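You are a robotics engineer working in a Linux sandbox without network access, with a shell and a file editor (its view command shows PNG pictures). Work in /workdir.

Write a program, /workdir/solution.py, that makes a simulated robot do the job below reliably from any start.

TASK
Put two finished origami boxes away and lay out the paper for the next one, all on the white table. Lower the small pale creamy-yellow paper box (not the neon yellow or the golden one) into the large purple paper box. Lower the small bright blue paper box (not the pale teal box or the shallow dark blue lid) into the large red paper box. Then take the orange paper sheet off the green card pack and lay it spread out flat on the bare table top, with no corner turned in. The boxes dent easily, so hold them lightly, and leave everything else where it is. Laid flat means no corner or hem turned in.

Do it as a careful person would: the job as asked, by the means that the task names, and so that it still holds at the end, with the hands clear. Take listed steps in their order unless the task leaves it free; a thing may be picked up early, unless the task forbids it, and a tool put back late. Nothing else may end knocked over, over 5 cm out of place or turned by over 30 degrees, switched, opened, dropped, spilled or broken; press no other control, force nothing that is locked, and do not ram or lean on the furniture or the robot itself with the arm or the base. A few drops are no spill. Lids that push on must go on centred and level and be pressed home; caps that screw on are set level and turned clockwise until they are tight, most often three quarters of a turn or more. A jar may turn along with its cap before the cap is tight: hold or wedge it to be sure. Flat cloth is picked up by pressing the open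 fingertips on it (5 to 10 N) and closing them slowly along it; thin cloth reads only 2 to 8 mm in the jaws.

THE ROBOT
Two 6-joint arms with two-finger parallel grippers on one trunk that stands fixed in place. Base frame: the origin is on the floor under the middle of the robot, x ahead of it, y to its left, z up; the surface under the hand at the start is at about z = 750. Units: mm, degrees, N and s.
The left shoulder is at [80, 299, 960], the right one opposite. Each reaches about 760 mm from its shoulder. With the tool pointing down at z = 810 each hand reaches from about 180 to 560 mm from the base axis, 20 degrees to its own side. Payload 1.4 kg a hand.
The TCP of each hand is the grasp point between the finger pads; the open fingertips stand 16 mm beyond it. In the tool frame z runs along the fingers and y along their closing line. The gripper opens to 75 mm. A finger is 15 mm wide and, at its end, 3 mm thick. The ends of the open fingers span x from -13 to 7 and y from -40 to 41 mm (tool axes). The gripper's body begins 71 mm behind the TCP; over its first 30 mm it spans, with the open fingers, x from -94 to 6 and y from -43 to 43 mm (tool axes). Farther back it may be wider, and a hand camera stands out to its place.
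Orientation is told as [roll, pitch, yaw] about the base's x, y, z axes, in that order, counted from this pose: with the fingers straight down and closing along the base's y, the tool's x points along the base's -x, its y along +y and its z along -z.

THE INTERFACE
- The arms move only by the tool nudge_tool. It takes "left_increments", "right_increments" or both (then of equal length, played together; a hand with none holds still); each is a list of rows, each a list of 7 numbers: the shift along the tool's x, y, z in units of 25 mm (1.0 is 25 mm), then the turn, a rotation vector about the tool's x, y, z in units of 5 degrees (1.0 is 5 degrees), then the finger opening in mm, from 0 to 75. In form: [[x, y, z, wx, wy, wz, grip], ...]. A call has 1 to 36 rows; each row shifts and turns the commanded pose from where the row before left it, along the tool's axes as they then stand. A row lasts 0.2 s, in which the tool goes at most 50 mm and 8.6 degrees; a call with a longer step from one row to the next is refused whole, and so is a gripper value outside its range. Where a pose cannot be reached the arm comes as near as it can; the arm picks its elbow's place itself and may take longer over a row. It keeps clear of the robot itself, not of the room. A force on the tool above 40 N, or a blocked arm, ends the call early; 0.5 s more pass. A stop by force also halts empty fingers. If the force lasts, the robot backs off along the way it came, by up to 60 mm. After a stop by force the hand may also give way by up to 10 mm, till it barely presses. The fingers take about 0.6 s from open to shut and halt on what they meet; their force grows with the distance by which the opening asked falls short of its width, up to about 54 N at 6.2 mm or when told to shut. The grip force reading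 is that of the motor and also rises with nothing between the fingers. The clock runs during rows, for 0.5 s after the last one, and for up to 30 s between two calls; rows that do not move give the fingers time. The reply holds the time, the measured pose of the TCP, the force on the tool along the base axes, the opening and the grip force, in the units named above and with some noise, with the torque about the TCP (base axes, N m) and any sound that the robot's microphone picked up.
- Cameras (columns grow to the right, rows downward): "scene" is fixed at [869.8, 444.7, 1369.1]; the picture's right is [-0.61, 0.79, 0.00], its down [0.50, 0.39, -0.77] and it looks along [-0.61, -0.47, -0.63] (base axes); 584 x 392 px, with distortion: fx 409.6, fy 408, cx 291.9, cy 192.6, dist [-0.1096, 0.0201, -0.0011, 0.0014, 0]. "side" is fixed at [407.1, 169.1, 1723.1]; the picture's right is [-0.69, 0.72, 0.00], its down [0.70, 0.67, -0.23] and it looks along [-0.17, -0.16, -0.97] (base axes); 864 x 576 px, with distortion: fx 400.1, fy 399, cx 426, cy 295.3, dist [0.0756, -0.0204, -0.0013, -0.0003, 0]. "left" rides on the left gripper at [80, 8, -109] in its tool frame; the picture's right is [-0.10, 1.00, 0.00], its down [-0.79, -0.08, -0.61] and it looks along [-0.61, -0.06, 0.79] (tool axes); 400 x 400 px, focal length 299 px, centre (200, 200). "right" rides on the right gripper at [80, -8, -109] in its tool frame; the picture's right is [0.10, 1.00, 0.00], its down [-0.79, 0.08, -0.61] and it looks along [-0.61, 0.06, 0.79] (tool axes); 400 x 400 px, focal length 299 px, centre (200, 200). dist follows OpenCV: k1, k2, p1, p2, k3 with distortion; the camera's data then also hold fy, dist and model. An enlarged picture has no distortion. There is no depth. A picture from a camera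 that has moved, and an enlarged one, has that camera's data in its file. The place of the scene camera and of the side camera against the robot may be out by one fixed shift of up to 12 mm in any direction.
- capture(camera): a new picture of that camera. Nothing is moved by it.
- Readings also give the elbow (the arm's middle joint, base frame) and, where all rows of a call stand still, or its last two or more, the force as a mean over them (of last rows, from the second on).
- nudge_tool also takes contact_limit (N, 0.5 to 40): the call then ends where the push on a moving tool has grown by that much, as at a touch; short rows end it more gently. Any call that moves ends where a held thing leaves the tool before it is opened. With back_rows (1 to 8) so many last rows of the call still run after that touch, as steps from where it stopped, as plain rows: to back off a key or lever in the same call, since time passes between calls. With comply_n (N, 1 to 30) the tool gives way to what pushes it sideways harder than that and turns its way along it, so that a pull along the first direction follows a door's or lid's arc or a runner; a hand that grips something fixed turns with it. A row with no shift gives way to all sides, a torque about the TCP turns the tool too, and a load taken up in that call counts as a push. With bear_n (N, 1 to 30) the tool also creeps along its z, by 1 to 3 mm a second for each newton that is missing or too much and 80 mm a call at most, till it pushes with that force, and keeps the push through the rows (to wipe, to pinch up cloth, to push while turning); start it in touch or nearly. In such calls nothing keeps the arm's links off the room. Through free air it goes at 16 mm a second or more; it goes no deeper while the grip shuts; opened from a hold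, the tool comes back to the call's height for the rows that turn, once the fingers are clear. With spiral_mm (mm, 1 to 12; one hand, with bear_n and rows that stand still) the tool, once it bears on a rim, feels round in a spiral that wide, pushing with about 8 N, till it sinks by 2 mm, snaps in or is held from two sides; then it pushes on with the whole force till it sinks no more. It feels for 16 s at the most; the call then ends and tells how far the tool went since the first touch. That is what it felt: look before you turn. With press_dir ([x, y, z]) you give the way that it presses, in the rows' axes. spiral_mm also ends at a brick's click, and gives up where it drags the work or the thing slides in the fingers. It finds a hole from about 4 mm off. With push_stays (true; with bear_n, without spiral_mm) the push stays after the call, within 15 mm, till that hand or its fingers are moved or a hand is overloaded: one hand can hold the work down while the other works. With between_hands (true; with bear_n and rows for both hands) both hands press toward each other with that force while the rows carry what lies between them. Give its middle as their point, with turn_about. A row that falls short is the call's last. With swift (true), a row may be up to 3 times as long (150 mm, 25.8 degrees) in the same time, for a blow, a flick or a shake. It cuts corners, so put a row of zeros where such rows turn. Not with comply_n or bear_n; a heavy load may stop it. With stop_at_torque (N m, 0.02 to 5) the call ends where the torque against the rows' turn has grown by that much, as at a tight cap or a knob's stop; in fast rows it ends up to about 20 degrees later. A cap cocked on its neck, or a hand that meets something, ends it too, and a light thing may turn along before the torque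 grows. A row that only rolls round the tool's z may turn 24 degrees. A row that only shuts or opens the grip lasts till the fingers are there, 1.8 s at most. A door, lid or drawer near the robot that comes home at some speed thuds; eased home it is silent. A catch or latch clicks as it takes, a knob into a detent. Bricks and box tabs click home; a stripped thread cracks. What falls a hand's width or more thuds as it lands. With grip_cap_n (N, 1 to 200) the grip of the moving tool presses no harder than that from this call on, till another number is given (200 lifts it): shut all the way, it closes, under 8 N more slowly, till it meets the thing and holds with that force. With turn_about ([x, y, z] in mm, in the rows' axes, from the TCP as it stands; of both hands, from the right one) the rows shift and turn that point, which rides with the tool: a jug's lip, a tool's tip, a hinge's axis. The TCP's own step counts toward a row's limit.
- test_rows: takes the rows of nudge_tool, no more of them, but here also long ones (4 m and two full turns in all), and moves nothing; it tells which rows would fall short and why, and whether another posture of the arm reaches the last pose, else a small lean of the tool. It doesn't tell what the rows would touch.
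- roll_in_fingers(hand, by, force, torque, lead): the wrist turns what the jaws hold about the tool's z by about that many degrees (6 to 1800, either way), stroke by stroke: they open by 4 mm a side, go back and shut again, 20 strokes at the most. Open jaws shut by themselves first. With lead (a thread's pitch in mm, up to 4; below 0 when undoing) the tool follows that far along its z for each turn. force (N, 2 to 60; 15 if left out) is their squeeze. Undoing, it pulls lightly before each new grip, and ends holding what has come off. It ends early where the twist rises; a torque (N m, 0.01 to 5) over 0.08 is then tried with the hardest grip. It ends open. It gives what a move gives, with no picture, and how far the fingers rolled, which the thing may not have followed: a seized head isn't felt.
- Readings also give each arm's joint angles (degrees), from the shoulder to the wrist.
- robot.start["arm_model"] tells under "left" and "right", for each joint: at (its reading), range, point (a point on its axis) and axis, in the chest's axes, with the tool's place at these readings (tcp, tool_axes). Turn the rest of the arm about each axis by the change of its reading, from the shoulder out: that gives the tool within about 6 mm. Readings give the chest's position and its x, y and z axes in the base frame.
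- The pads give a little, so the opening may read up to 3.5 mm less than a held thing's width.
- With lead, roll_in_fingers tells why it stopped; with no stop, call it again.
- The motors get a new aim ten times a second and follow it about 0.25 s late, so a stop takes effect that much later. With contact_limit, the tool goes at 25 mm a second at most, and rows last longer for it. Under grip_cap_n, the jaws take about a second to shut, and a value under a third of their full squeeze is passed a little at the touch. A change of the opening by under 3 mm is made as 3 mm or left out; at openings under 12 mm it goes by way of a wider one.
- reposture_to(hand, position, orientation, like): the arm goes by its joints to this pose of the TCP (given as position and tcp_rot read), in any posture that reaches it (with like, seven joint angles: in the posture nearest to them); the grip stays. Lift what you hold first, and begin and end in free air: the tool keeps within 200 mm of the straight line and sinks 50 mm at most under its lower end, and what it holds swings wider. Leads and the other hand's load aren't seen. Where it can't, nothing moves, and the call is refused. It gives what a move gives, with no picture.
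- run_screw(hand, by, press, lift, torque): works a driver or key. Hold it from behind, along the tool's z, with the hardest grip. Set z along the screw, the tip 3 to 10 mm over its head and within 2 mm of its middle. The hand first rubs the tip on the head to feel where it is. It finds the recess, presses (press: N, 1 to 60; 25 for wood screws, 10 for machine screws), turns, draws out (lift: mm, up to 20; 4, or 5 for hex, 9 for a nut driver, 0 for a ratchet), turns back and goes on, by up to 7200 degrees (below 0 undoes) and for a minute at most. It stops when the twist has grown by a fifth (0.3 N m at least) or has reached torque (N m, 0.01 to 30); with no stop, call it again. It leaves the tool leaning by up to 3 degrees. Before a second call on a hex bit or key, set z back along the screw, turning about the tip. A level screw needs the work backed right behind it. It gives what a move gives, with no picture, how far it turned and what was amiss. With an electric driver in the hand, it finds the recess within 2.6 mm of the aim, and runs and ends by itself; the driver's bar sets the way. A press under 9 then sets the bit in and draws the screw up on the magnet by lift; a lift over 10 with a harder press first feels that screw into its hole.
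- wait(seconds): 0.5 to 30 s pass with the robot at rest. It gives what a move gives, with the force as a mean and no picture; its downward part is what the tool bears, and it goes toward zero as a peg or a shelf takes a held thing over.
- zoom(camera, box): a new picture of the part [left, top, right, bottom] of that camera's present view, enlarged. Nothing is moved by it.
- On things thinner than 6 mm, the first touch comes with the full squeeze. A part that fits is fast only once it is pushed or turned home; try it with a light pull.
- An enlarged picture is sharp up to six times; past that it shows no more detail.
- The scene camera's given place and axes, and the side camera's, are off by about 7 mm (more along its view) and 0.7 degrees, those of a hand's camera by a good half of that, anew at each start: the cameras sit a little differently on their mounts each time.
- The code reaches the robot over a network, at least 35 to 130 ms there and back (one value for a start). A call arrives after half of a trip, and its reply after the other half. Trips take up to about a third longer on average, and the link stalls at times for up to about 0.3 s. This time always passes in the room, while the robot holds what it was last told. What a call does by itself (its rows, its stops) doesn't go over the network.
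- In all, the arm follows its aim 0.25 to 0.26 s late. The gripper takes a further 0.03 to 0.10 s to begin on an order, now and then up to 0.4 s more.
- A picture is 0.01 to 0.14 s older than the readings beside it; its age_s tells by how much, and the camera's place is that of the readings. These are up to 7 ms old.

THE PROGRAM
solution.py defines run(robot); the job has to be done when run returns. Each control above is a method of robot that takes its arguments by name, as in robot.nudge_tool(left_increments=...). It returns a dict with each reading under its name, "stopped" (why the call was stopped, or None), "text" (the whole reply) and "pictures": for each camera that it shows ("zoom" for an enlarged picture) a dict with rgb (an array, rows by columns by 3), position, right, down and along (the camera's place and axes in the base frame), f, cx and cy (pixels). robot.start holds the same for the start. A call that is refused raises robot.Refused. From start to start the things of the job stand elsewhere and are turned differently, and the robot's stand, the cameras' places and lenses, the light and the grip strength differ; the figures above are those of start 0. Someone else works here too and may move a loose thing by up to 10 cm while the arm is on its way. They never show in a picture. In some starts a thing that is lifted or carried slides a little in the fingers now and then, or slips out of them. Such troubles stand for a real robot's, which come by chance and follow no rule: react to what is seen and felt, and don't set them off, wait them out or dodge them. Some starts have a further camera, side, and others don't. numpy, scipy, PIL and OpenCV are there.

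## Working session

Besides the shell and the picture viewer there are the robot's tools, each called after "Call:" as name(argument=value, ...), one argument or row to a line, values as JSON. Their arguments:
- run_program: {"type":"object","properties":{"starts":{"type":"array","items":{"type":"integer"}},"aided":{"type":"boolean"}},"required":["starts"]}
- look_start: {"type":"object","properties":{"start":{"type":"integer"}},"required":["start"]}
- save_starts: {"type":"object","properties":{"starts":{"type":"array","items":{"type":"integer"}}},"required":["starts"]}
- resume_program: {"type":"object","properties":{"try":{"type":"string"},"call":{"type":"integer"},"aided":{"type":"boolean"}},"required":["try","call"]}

Start 0 reads:
time_s: 0.0
left_position: [301.2, 290.4, 1030.7]
left_tcp_rot: [0.0, -0.1, 0.0]
left_force: [-0.6, 0.8, 0.6]
left_moment: [0.01, -0.02, -0.04]
left_grip_width: 75.0
left_grip_force: 0.1
left_joint angles: [1.9, 3.8, 0.0, 89.1, 87.1, 90.0, 2.0]
left_elbow: [97.0, 299.3, 1223.1]
right_position: [271.6, -28.4, 977.7]
right_tcp_rot: [0.1, -0.3, 0.3]
right_force: [0.1, -0.5, 0.9]
right_moment: [0.05, 0.03, 0.02]
right_grip_width: 75.0
right_grip_force: 0.1
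right_joint angles: [46.8, 22.3, 0.0, 78.3, 79.2, 90.1, 46.5]
right_elbow: [141.9, -212.1, 1204.1]
chest position: [0.1, 0.1, 960.1]
chest axes: [[1.0, 0.0, 0.0], [0.0, 1.0, 0.0], [0.0, 0.0, 1.0]]
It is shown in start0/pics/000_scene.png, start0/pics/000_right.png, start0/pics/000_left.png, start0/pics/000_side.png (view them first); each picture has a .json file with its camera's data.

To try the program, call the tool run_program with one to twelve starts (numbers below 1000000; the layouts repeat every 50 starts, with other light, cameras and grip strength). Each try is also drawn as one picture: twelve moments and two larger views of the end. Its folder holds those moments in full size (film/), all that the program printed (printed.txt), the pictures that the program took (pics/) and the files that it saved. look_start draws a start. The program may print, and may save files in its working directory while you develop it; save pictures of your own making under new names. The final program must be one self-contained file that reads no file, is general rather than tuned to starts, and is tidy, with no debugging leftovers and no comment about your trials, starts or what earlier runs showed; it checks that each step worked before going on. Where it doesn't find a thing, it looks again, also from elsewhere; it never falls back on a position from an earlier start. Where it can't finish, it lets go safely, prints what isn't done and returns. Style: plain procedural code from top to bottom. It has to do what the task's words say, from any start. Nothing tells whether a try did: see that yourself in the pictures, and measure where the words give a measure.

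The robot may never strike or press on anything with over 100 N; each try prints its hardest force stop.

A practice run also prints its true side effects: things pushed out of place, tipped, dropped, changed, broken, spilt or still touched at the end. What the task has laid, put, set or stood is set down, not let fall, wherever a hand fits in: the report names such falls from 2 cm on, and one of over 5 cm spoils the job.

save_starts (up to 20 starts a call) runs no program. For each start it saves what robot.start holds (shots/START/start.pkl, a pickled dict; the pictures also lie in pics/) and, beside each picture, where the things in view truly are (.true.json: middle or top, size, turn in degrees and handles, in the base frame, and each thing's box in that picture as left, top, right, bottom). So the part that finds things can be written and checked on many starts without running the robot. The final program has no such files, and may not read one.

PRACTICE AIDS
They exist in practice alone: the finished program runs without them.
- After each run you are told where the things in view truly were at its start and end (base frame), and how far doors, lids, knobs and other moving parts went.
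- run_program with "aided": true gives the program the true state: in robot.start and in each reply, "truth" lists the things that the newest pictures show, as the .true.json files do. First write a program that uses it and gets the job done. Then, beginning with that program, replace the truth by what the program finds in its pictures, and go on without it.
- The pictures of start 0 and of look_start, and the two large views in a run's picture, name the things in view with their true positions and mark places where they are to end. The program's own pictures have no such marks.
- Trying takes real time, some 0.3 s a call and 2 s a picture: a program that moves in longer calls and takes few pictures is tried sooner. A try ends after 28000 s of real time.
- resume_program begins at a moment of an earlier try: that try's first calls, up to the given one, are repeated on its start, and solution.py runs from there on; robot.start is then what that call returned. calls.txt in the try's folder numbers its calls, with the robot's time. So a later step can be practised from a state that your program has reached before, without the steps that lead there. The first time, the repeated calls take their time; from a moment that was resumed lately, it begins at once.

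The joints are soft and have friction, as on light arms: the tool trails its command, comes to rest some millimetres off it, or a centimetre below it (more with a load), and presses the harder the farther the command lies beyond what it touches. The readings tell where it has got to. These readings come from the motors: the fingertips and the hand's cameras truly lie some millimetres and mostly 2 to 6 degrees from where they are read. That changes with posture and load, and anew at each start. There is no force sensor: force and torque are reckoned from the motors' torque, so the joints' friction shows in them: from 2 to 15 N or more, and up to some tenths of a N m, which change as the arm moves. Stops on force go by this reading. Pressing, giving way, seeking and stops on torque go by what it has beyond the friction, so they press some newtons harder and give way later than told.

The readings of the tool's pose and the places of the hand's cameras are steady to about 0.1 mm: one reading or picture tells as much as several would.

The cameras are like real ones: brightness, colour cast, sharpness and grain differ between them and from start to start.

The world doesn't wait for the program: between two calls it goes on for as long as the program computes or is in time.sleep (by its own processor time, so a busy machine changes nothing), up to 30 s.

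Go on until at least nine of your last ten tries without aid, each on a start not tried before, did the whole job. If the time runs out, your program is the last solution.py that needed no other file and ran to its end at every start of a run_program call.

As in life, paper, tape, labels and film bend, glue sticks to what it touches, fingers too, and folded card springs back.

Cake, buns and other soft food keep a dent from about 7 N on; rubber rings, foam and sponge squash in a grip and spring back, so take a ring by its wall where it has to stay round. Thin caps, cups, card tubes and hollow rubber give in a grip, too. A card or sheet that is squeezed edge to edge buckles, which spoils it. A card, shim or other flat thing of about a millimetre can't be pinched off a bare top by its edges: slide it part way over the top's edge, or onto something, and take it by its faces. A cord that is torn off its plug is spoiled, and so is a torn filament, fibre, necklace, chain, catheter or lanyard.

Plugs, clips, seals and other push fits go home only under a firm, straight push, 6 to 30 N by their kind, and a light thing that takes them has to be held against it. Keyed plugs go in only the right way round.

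```bash
cd /workdir; ls -laR . | head -50; cat start0/pics/*.json; nproc; free -g; python3 -V; pip list 2>/dev/null
```

```text
.:
total 16
drwxr-xr-x  4 agent agent 4096 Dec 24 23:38 .
drwxr-xr-x 22 root  root  4096 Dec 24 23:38 ..
drwxr-xr-x  2 agent agent 4096 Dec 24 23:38 pics
drwxr-xr-x  3 agent agent 4096 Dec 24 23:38 start0

./pics:
total 8
drwxr-xr-x 2 agent agent 4096 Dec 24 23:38 .
drwxr-xr-x 4 agent agent 4096 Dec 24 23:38 ..

./start0:
total 12
drwxr-xr-x 3 agent agent 4096 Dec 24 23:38 .
drwxr-xr-x 4 agent agent 4096 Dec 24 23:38 ..
drwxr-xr-x 2 agent agent 4096 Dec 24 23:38 pics

./start0/pics:
total 1416
drwxr-xr-x 2 agent agent   4096 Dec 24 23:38 .
drwxr-xr-x 3 agent agent   4096 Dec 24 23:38 ..
-rw-r--r-- 1 agent agent    197 Jan  1  1970 000_left.json
-rw-r--r-- 1 agent agent 233919 Jan  1  1970 000_left.png
-rw-r--r-- 1 agent agent    194 Jan  1  1970 000_right.json
-rw-r--r-- 1 agent agent 188171 Jan  1  1970 000_right.png
-rw-r--r-- 1 agent agent    275 Jan  1  1970 000_scene.json
-rw-r--r-- 1 agent agent 319047 Jan  1  1970 000_scene.png
-rw-r--r-- 1 agent agent    274 Jan  1  1970 000_side.json
-rw-r--r-- 1 agent agent 675881 Jan  1  1970 000_side.png
{"position": [221.2, 297.1, 1139.1], "right": [0.098, 0.9952, -0.0004], "down": [0.7865, -0.0771, 0.6128], "along": [0.6098, -0.0603, -0.7903], "f": 299.4, "cx": 200.0, "cy": 200.0, "age_s": 0.041}{"position": [191.4, -37.7, 1086.6], "right": [-0.102, 0.9948, 0.0012], "down": [0.7839, 0.0796, 0.6158], "along": [0.6124, 0.0638, -0.788], "f": 299.4, "cx": 200.0, "cy": 200.0, "age_s": 0.031}{"position": [869.8, 444.7, 1369.1], "right": [-0.6113, 0.7914, 0.0], "down": [0.5017, 0.3875, -0.7734], "along": [-0.6121, -0.4728, -0.6339], "f": 409.6, "cx": 291.9, "cy": 192.6, "fy": 408.0, "dist": [-0.1096, 0.0201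, -0.0011, 0.0014, 0], "model": "radial", "age_s": 0.083}{"position": [407.1, 169.1, 1723.1], "right": [-0.6934, 0.7206, 0.0], "down": [0.7013, 0.6748, -0.23], "along": [-0.1657, -0.1595, -0.9732], "f": 400.1, "cx": 426.0, "cy": 295.3, "fy": 399.0, "dist": [0.0756, -0.0204, -0.0013, -0.0003, 0], "model": "radial", "age_s": 0.116}2
               total        used        free      shared  buff/cache   available
Mem:               3           0           3           0           0           3
Swap:              0           0           0
Python 3.13.15
```

View /workdir/start0/pics/000_scene.png

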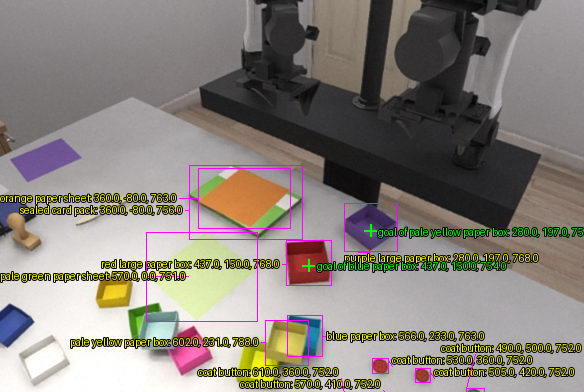

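View /workdir/start0/pics/000_side.png

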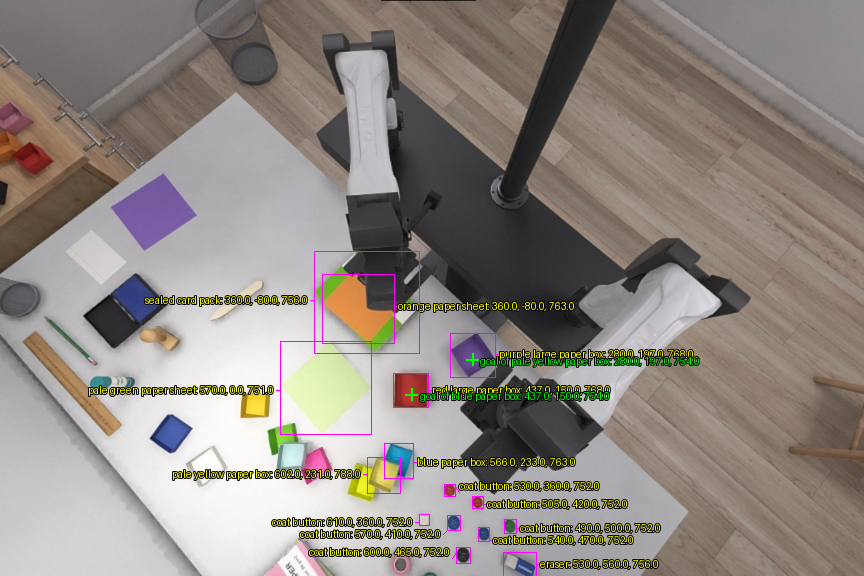

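View /workdir/start0/pics/000_left.png

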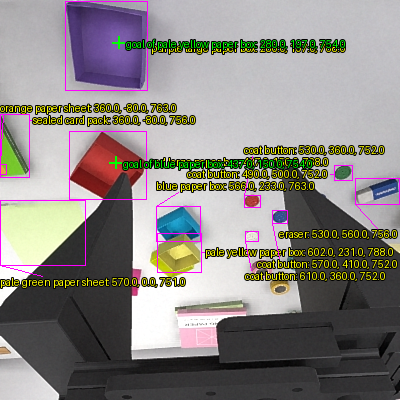

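View /workdir/start0/pics/000_right.png

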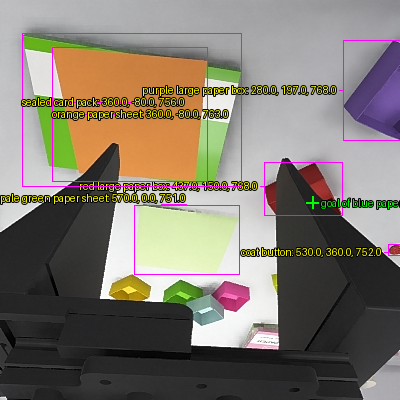

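Call:
save_starts(
  starts=[0,1,2,3,4,5,6,7,8,9,10,11,12,13,14,15,16,17,18,19],
)

```text
shots/0: start.pkl, pics/000_scene.true.json, pics/000_right.true.json, pics/000_left.true.json, pics/000_side.true.json
shots/1: start.pkl, pics/000_scene.true.json, pics/000_right.true.json, pics/000_left.true.json, pics/000_side.true.json
shots/2: start.pkl, pics/000_scene.true.json, pics/000_right.true.json, pics/000_left.true.json, pics/000_side.true.json
shots/3: start.pkl, pics/000_scene.true.json, pics/000_right.true.json, pics/000_left.true.json, pics/000_side.true.json
shots/4: start.pkl, pics/000_scene.true.json, pics/000_right.true.json, pics/000_left.true.json, pics/000_side.true.json
shots/5: start.pkl, pics/000_scene.true.json, pics/000_right.true.json, pics/000_left.true.json, pics/000_side.true.json
shots/6: start.pkl, pics/000_scene.true.json, pics/000_right.true.json, pics/000_left.true.json, pics/000_side.true.json
shots/7: start.pkl, pics/000_scene.true.json, pics/000_right.true.json, pics/000_left.true.json, pics/000_side.true.json
shots/8: start.pkl, pics/000_scene.true.json, pics/000_right.true.json, pics/000_left.true.json, pics/000_side.true.json
shots/9: start.pkl, pics/000_scene.true.json, pics/000_right.true.json, pics/000_left.true.json, pics/000_side.true.json
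shots/10: start.pkl, pics/000_scene.true.json, pics/000_right.true.json, pics/000_left.true.json, pics/000_side.true.json
shots/11: start.pkl, pics/000_scene.true.json, pics/000_right.true.json, pics/000_left.true.json, pics/000_side.true.json
shots/12: start.pkl, pics/000_scene.true.json, pics/000_right.true.json, pics/000_left.true.json, pics/000_side.true.json
shots/13: start.pkl, pics/000_scene.true.json, pics/000_right.true.json, pics/000_left.true.json, pics/000_side.true.json
shots/14: start.pkl, pics/000_scene.true.json, pics/000_right.true.json, pics/000_left.true.json, pics/000_side.true.json
shots/15: start.pkl, pics/000_scene.true.json, pics/000_right.true.json, pics/000_left.true.json, pics/000_side.true.json
shots/16: start.pkl, pics/000_scene.true.json, pics/000_right.true.json, pics/000_left.true.json, pics/000_side.true.json
shots/17: start.pkl, pics/000_scene.true.json, pics/000_right.true.json, pics/000_left.true.json, pics/000_side.true.json
shots/18: start.pkl, pics/000_scene.true.json, pics/000_right.true.json, pics/000_left.true.json, pics/000_side.true.json
shots/19: start.pkl, pics/000_scene.true.json, pics/000_right.true.json, pics/000_left.true.json, pics/000_side.true.json
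```

```bash
cd /workdir; ls -R shots | head -40; cat shots/0/pics/*side.true.json; python3 -c "
import numpy, scipy, cv2, PIL
print(numpy.__version__, scipy.__version__, cv2.__version__, PIL.__version__)"; python3 -c "import matplotlib"; python3 -c "import sklearn"; python3 -c "import torch"; which gcc g++
```

```text
shots:
0
1
10
11
12
13
14
15
16
17
18
19
2
3
4
5
6
7
8
9

shots/0:
pics
start.pkl

shots/0/pics:
000_left.json
000_left.png
000_left.true.json
000_right.json
000_right.png
000_right.true.json
000_scene.json
000_scene.png
000_scene.true.json
000_side.json
000_side.png
000_side.true.json

{"time_s": 0.0, "things": [{"name": "pale yellow paper box", "centre": [602.0, 231.0, 788.0], "size": [53.0, 55.0, 26.0], "yaw": -65.0, "tilt": 0, "foot_top_z": [775.0, 801.0], "box": [367, 457, 400, 493]}, {"name": "purple large paper box", "centre": [280.0, 197.0, 768.0], "size": [74.0, 75.0, 36.0], "yaw": 167.0, "tilt": 0, "foot_top_z": [750.0, 786.0], "box": [450, 333, 495, 377]}, {"name": "blue paper box", "centre": [566.0, 233.0, 763.0], "size": [56.0, 55.0, 26.0], "yaw": -64.0, "tilt": 0, "foot_top_z": [750.0, 775.0], "box": [384, 443, 413, 478]}, {"name": "red large paper box", "centre": [437.0, 150.0, 768.0], "size": [75.0, 74.0, 36.0], "yaw": -47.0, "tilt": 0, "foot_top_z": [750.0, 786.0], "box": [393, 373, 428, 407]}, {"name": "orange paper sheet", "centre": [360.0, -80.0, 763.0], "corners": [[440.0, -150.0, 763.0], [430.0, 0.0, 763.0], [280.0, -10.0, 763.0], [290.0, -160.0, 763.0]], "top_z": 763.0, "own_corners": [[280.0, -10.0, 763.0], [290.0, -160.0, 763.0], [440.0, -150.0, 763.0], [430.0, 0.0, 763.0]], "lies_open": 1.0, "box": [322, 274, 394, 343]}, {"name": "white craft table", "top": [490.0, 0.0, 750.0], "size": [1440.0, 540.0], "yaw": -90.0}, {"name": "sealed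 card pack", "centre": [360.0, -80.0, 756.0], "size": [212.0, 150.0, 13.0], "yaw": -90.0, "tilt": 0, "foot_top_z": [750.0, 763.0], "box": [314, 251, 419, 353]}, {"name": "coat button", "centre": [530.0, 360.0, 752.0], "size": [25.0, 25.0, 4.0], "yaw": -61.0, "tilt": 0, "foot_top_z": [750.0, 754.0], "box": [444, 484, 455, 496]}, {"name": "coat button", "centre": [505.0, 420.0, 752.0], "size": [23.0, 23.0, 4.0], "yaw": -24.0, "tilt": 0, "foot_top_z": [750.0, 754.0], "box": [472, 496, 483, 508]}, {"name": "pale green paper sheet", "centre": [570.0, 0.0, 751.0], "corners": [[648.0, 72.0, 750.0], [498.0, 78.0, 752.0], [492.0, -72.0, 754.0], [641.0, -78.0, 750.0]], "top_z": 755.0, "own_corners": [[498.0, 78.0, 752.0], [492.0, -72.0, 754.0], [641.0, -78.0, 750.0], [648.0, 72.0, 750.0]], "lies_open": 1.0, "box": [280, 341, 371, 434]}, {"name": "coat button", "centre": [490.0, 500.0, 752.0], "size": [25.0, 25.0, 4.0], "yaw": -19.0, "tilt": 0, "foot_top_z": [750.0, 754.0], "box": [504, 519, 516, 533]}, {"name": "coat button", "centre": [570.0, 410.0, 752.0], "size": [28.0, 28.0, 4.0], "yaw": -77.0, "tilt": 0, "foot_top_z": [750.0, 754.0], "box": [447, 515, 460, 530]}, {"name": "coat button", "centre": [540.0, 470.0, 752.0], "size": [25.0, 25.0, 4.0], "yaw": -40.0, "tilt": 0, "foot_top_z": [750.0, 754.0], "box": [478, 527, 489, 541]}, {"name": "coat button", "centre": [610.0, 360.0, 752.0], "size": [23.0, 23.0, 4.0], "yaw": -3.0, "tilt": 0, "foot_top_z": [750.0, 754.0], "box": [419, 514, 429, 525]}, {"name": "coat button", "centre": [600.0, 465.0, 752.0], "size": [28.0, 28.0, 4.0], "yaw": -56.0, "tilt": 0, "foot_top_z": [750.0, 754.0], "box": [456, 547, 470, 563]}, {"name": "eraser", "centre": [530.0, 560.0, 756.0], "size": [62.0, 22.0, 12.0], "yaw": -70.0, "tilt": 0, "foot_top_z":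 [750.0, 762.0], "box": [503, 552, 536, 579]}]}2.3.5 1.16.1 4.12.0 12.3.0Traceback (most recent call last):
  File "<string>", line 1, in <module>
    import matplotlib
ModuleNotFoundError: No module named 'matplotlib'
Traceback (most recent call last):
  File "<string>", line 1, in <module>
    import sklearn
ModuleNotFoundError: No module named 'sklearn'
Traceback (most recent call last):
  File "<string>", line 1, in <module>
    import torch
ModuleNotFoundError: No module named 'torch'
which: no gcc in (/usr/local/sbin:/usr/local/bin:/usr/sbin:/usr/bin:/sbin:/bin)
which: no g++ in (/usr/local/sbin:/usr/local/bin:/usr/sbin:/usr/bin:/sbin:/bin)
```

Call:
save_starts(
  starts=[20,21,22,23,24,25,26,27,28,29,30,31,32,33,34,35,36,37,38,39],
)

```text
shots/20: start.pkl, pics/000_scene.true.json, pics/000_right.true.json, pics/000_left.true.json, pics/000_side.true.json
shots/21: start.pkl, pics/000_scene.true.json, pics/000_right.true.json, pics/000_left.true.json, pics/000_side.true.json
shots/22: start.pkl, pics/000_scene.true.json, pics/000_right.true.json, pics/000_left.true.json, pics/000_side.true.json
shots/23: start.pkl, pics/000_scene.true.json, pics/000_right.true.json, pics/000_left.true.json, pics/000_side.true.json
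shots/24: start.pkl, pics/000_scene.true.json, pics/000_right.true.json, pics/000_left.true.json, pics/000_side.true.json
shots/25: start.pkl, pics/000_scene.true.json, pics/000_right.true.json, pics/000_left.true.json, pics/000_side.true.json
shots/26: start.pkl, pics/000_scene.true.json, pics/000_right.true.json, pics/000_left.true.json, pics/000_side.true.json
shots/27: start.pkl, pics/000_scene.true.json, pics/000_right.true.json, pics/000_left.true.json, pics/000_side.true.json
shots/28: start.pkl, pics/000_scene.true.json, pics/000_right.true.json, pics/000_left.true.json, pics/000_side.true.json
shots/29: start.pkl, pics/000_scene.true.json, pics/000_right.true.json, pics/000_left.true.json, pics/000_side.true.json
shots/30: start.pkl, pics/000_scene.true.json, pics/000_right.true.json, pics/000_left.true.json, pics/000_side.true.json
shots/31: start.pkl, pics/000_scene.true.json, pics/000_right.true.json, pics/000_left.true.json, pics/000_side.true.json
shots/32: start.pkl, pics/000_scene.true.json, pics/000_right.true.json, pics/000_left.true.json, pics/000_side.true.json
shots/33: start.pkl, pics/000_scene.true.json, pics/000_right.true.json, pics/000_left.true.json, pics/000_side.true.json
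shots/34: start.pkl, pics/000_scene.true.json, pics/000_right.true.json, pics/000_left.true.json, pics/000_side.true.json
shots/35: start.pkl, pics/000_scene.true.json, pics/000_right.true.json, pics/000_left.true.json, pics/000_side.true.json
shots/36: start.pkl, pics/000_scene.true.json, pics/000_right.true.json, pics/000_left.true.json, pics/000_side.true.json
shots/37: start.pkl, pics/000_scene.true.json, pics/000_right.true.json, pics/000_left.true.json, pics/000_side.true.json
shots/38: start.pkl, pics/000_scene.true.json, pics/000_right.true.json, pics/000_left.true.json, pics/000_side.true.json
shots/39: start.pkl, pics/000_scene.true.json, pics/000_right.true.json, pics/000_left.true.json, pics/000_side.true.json
```

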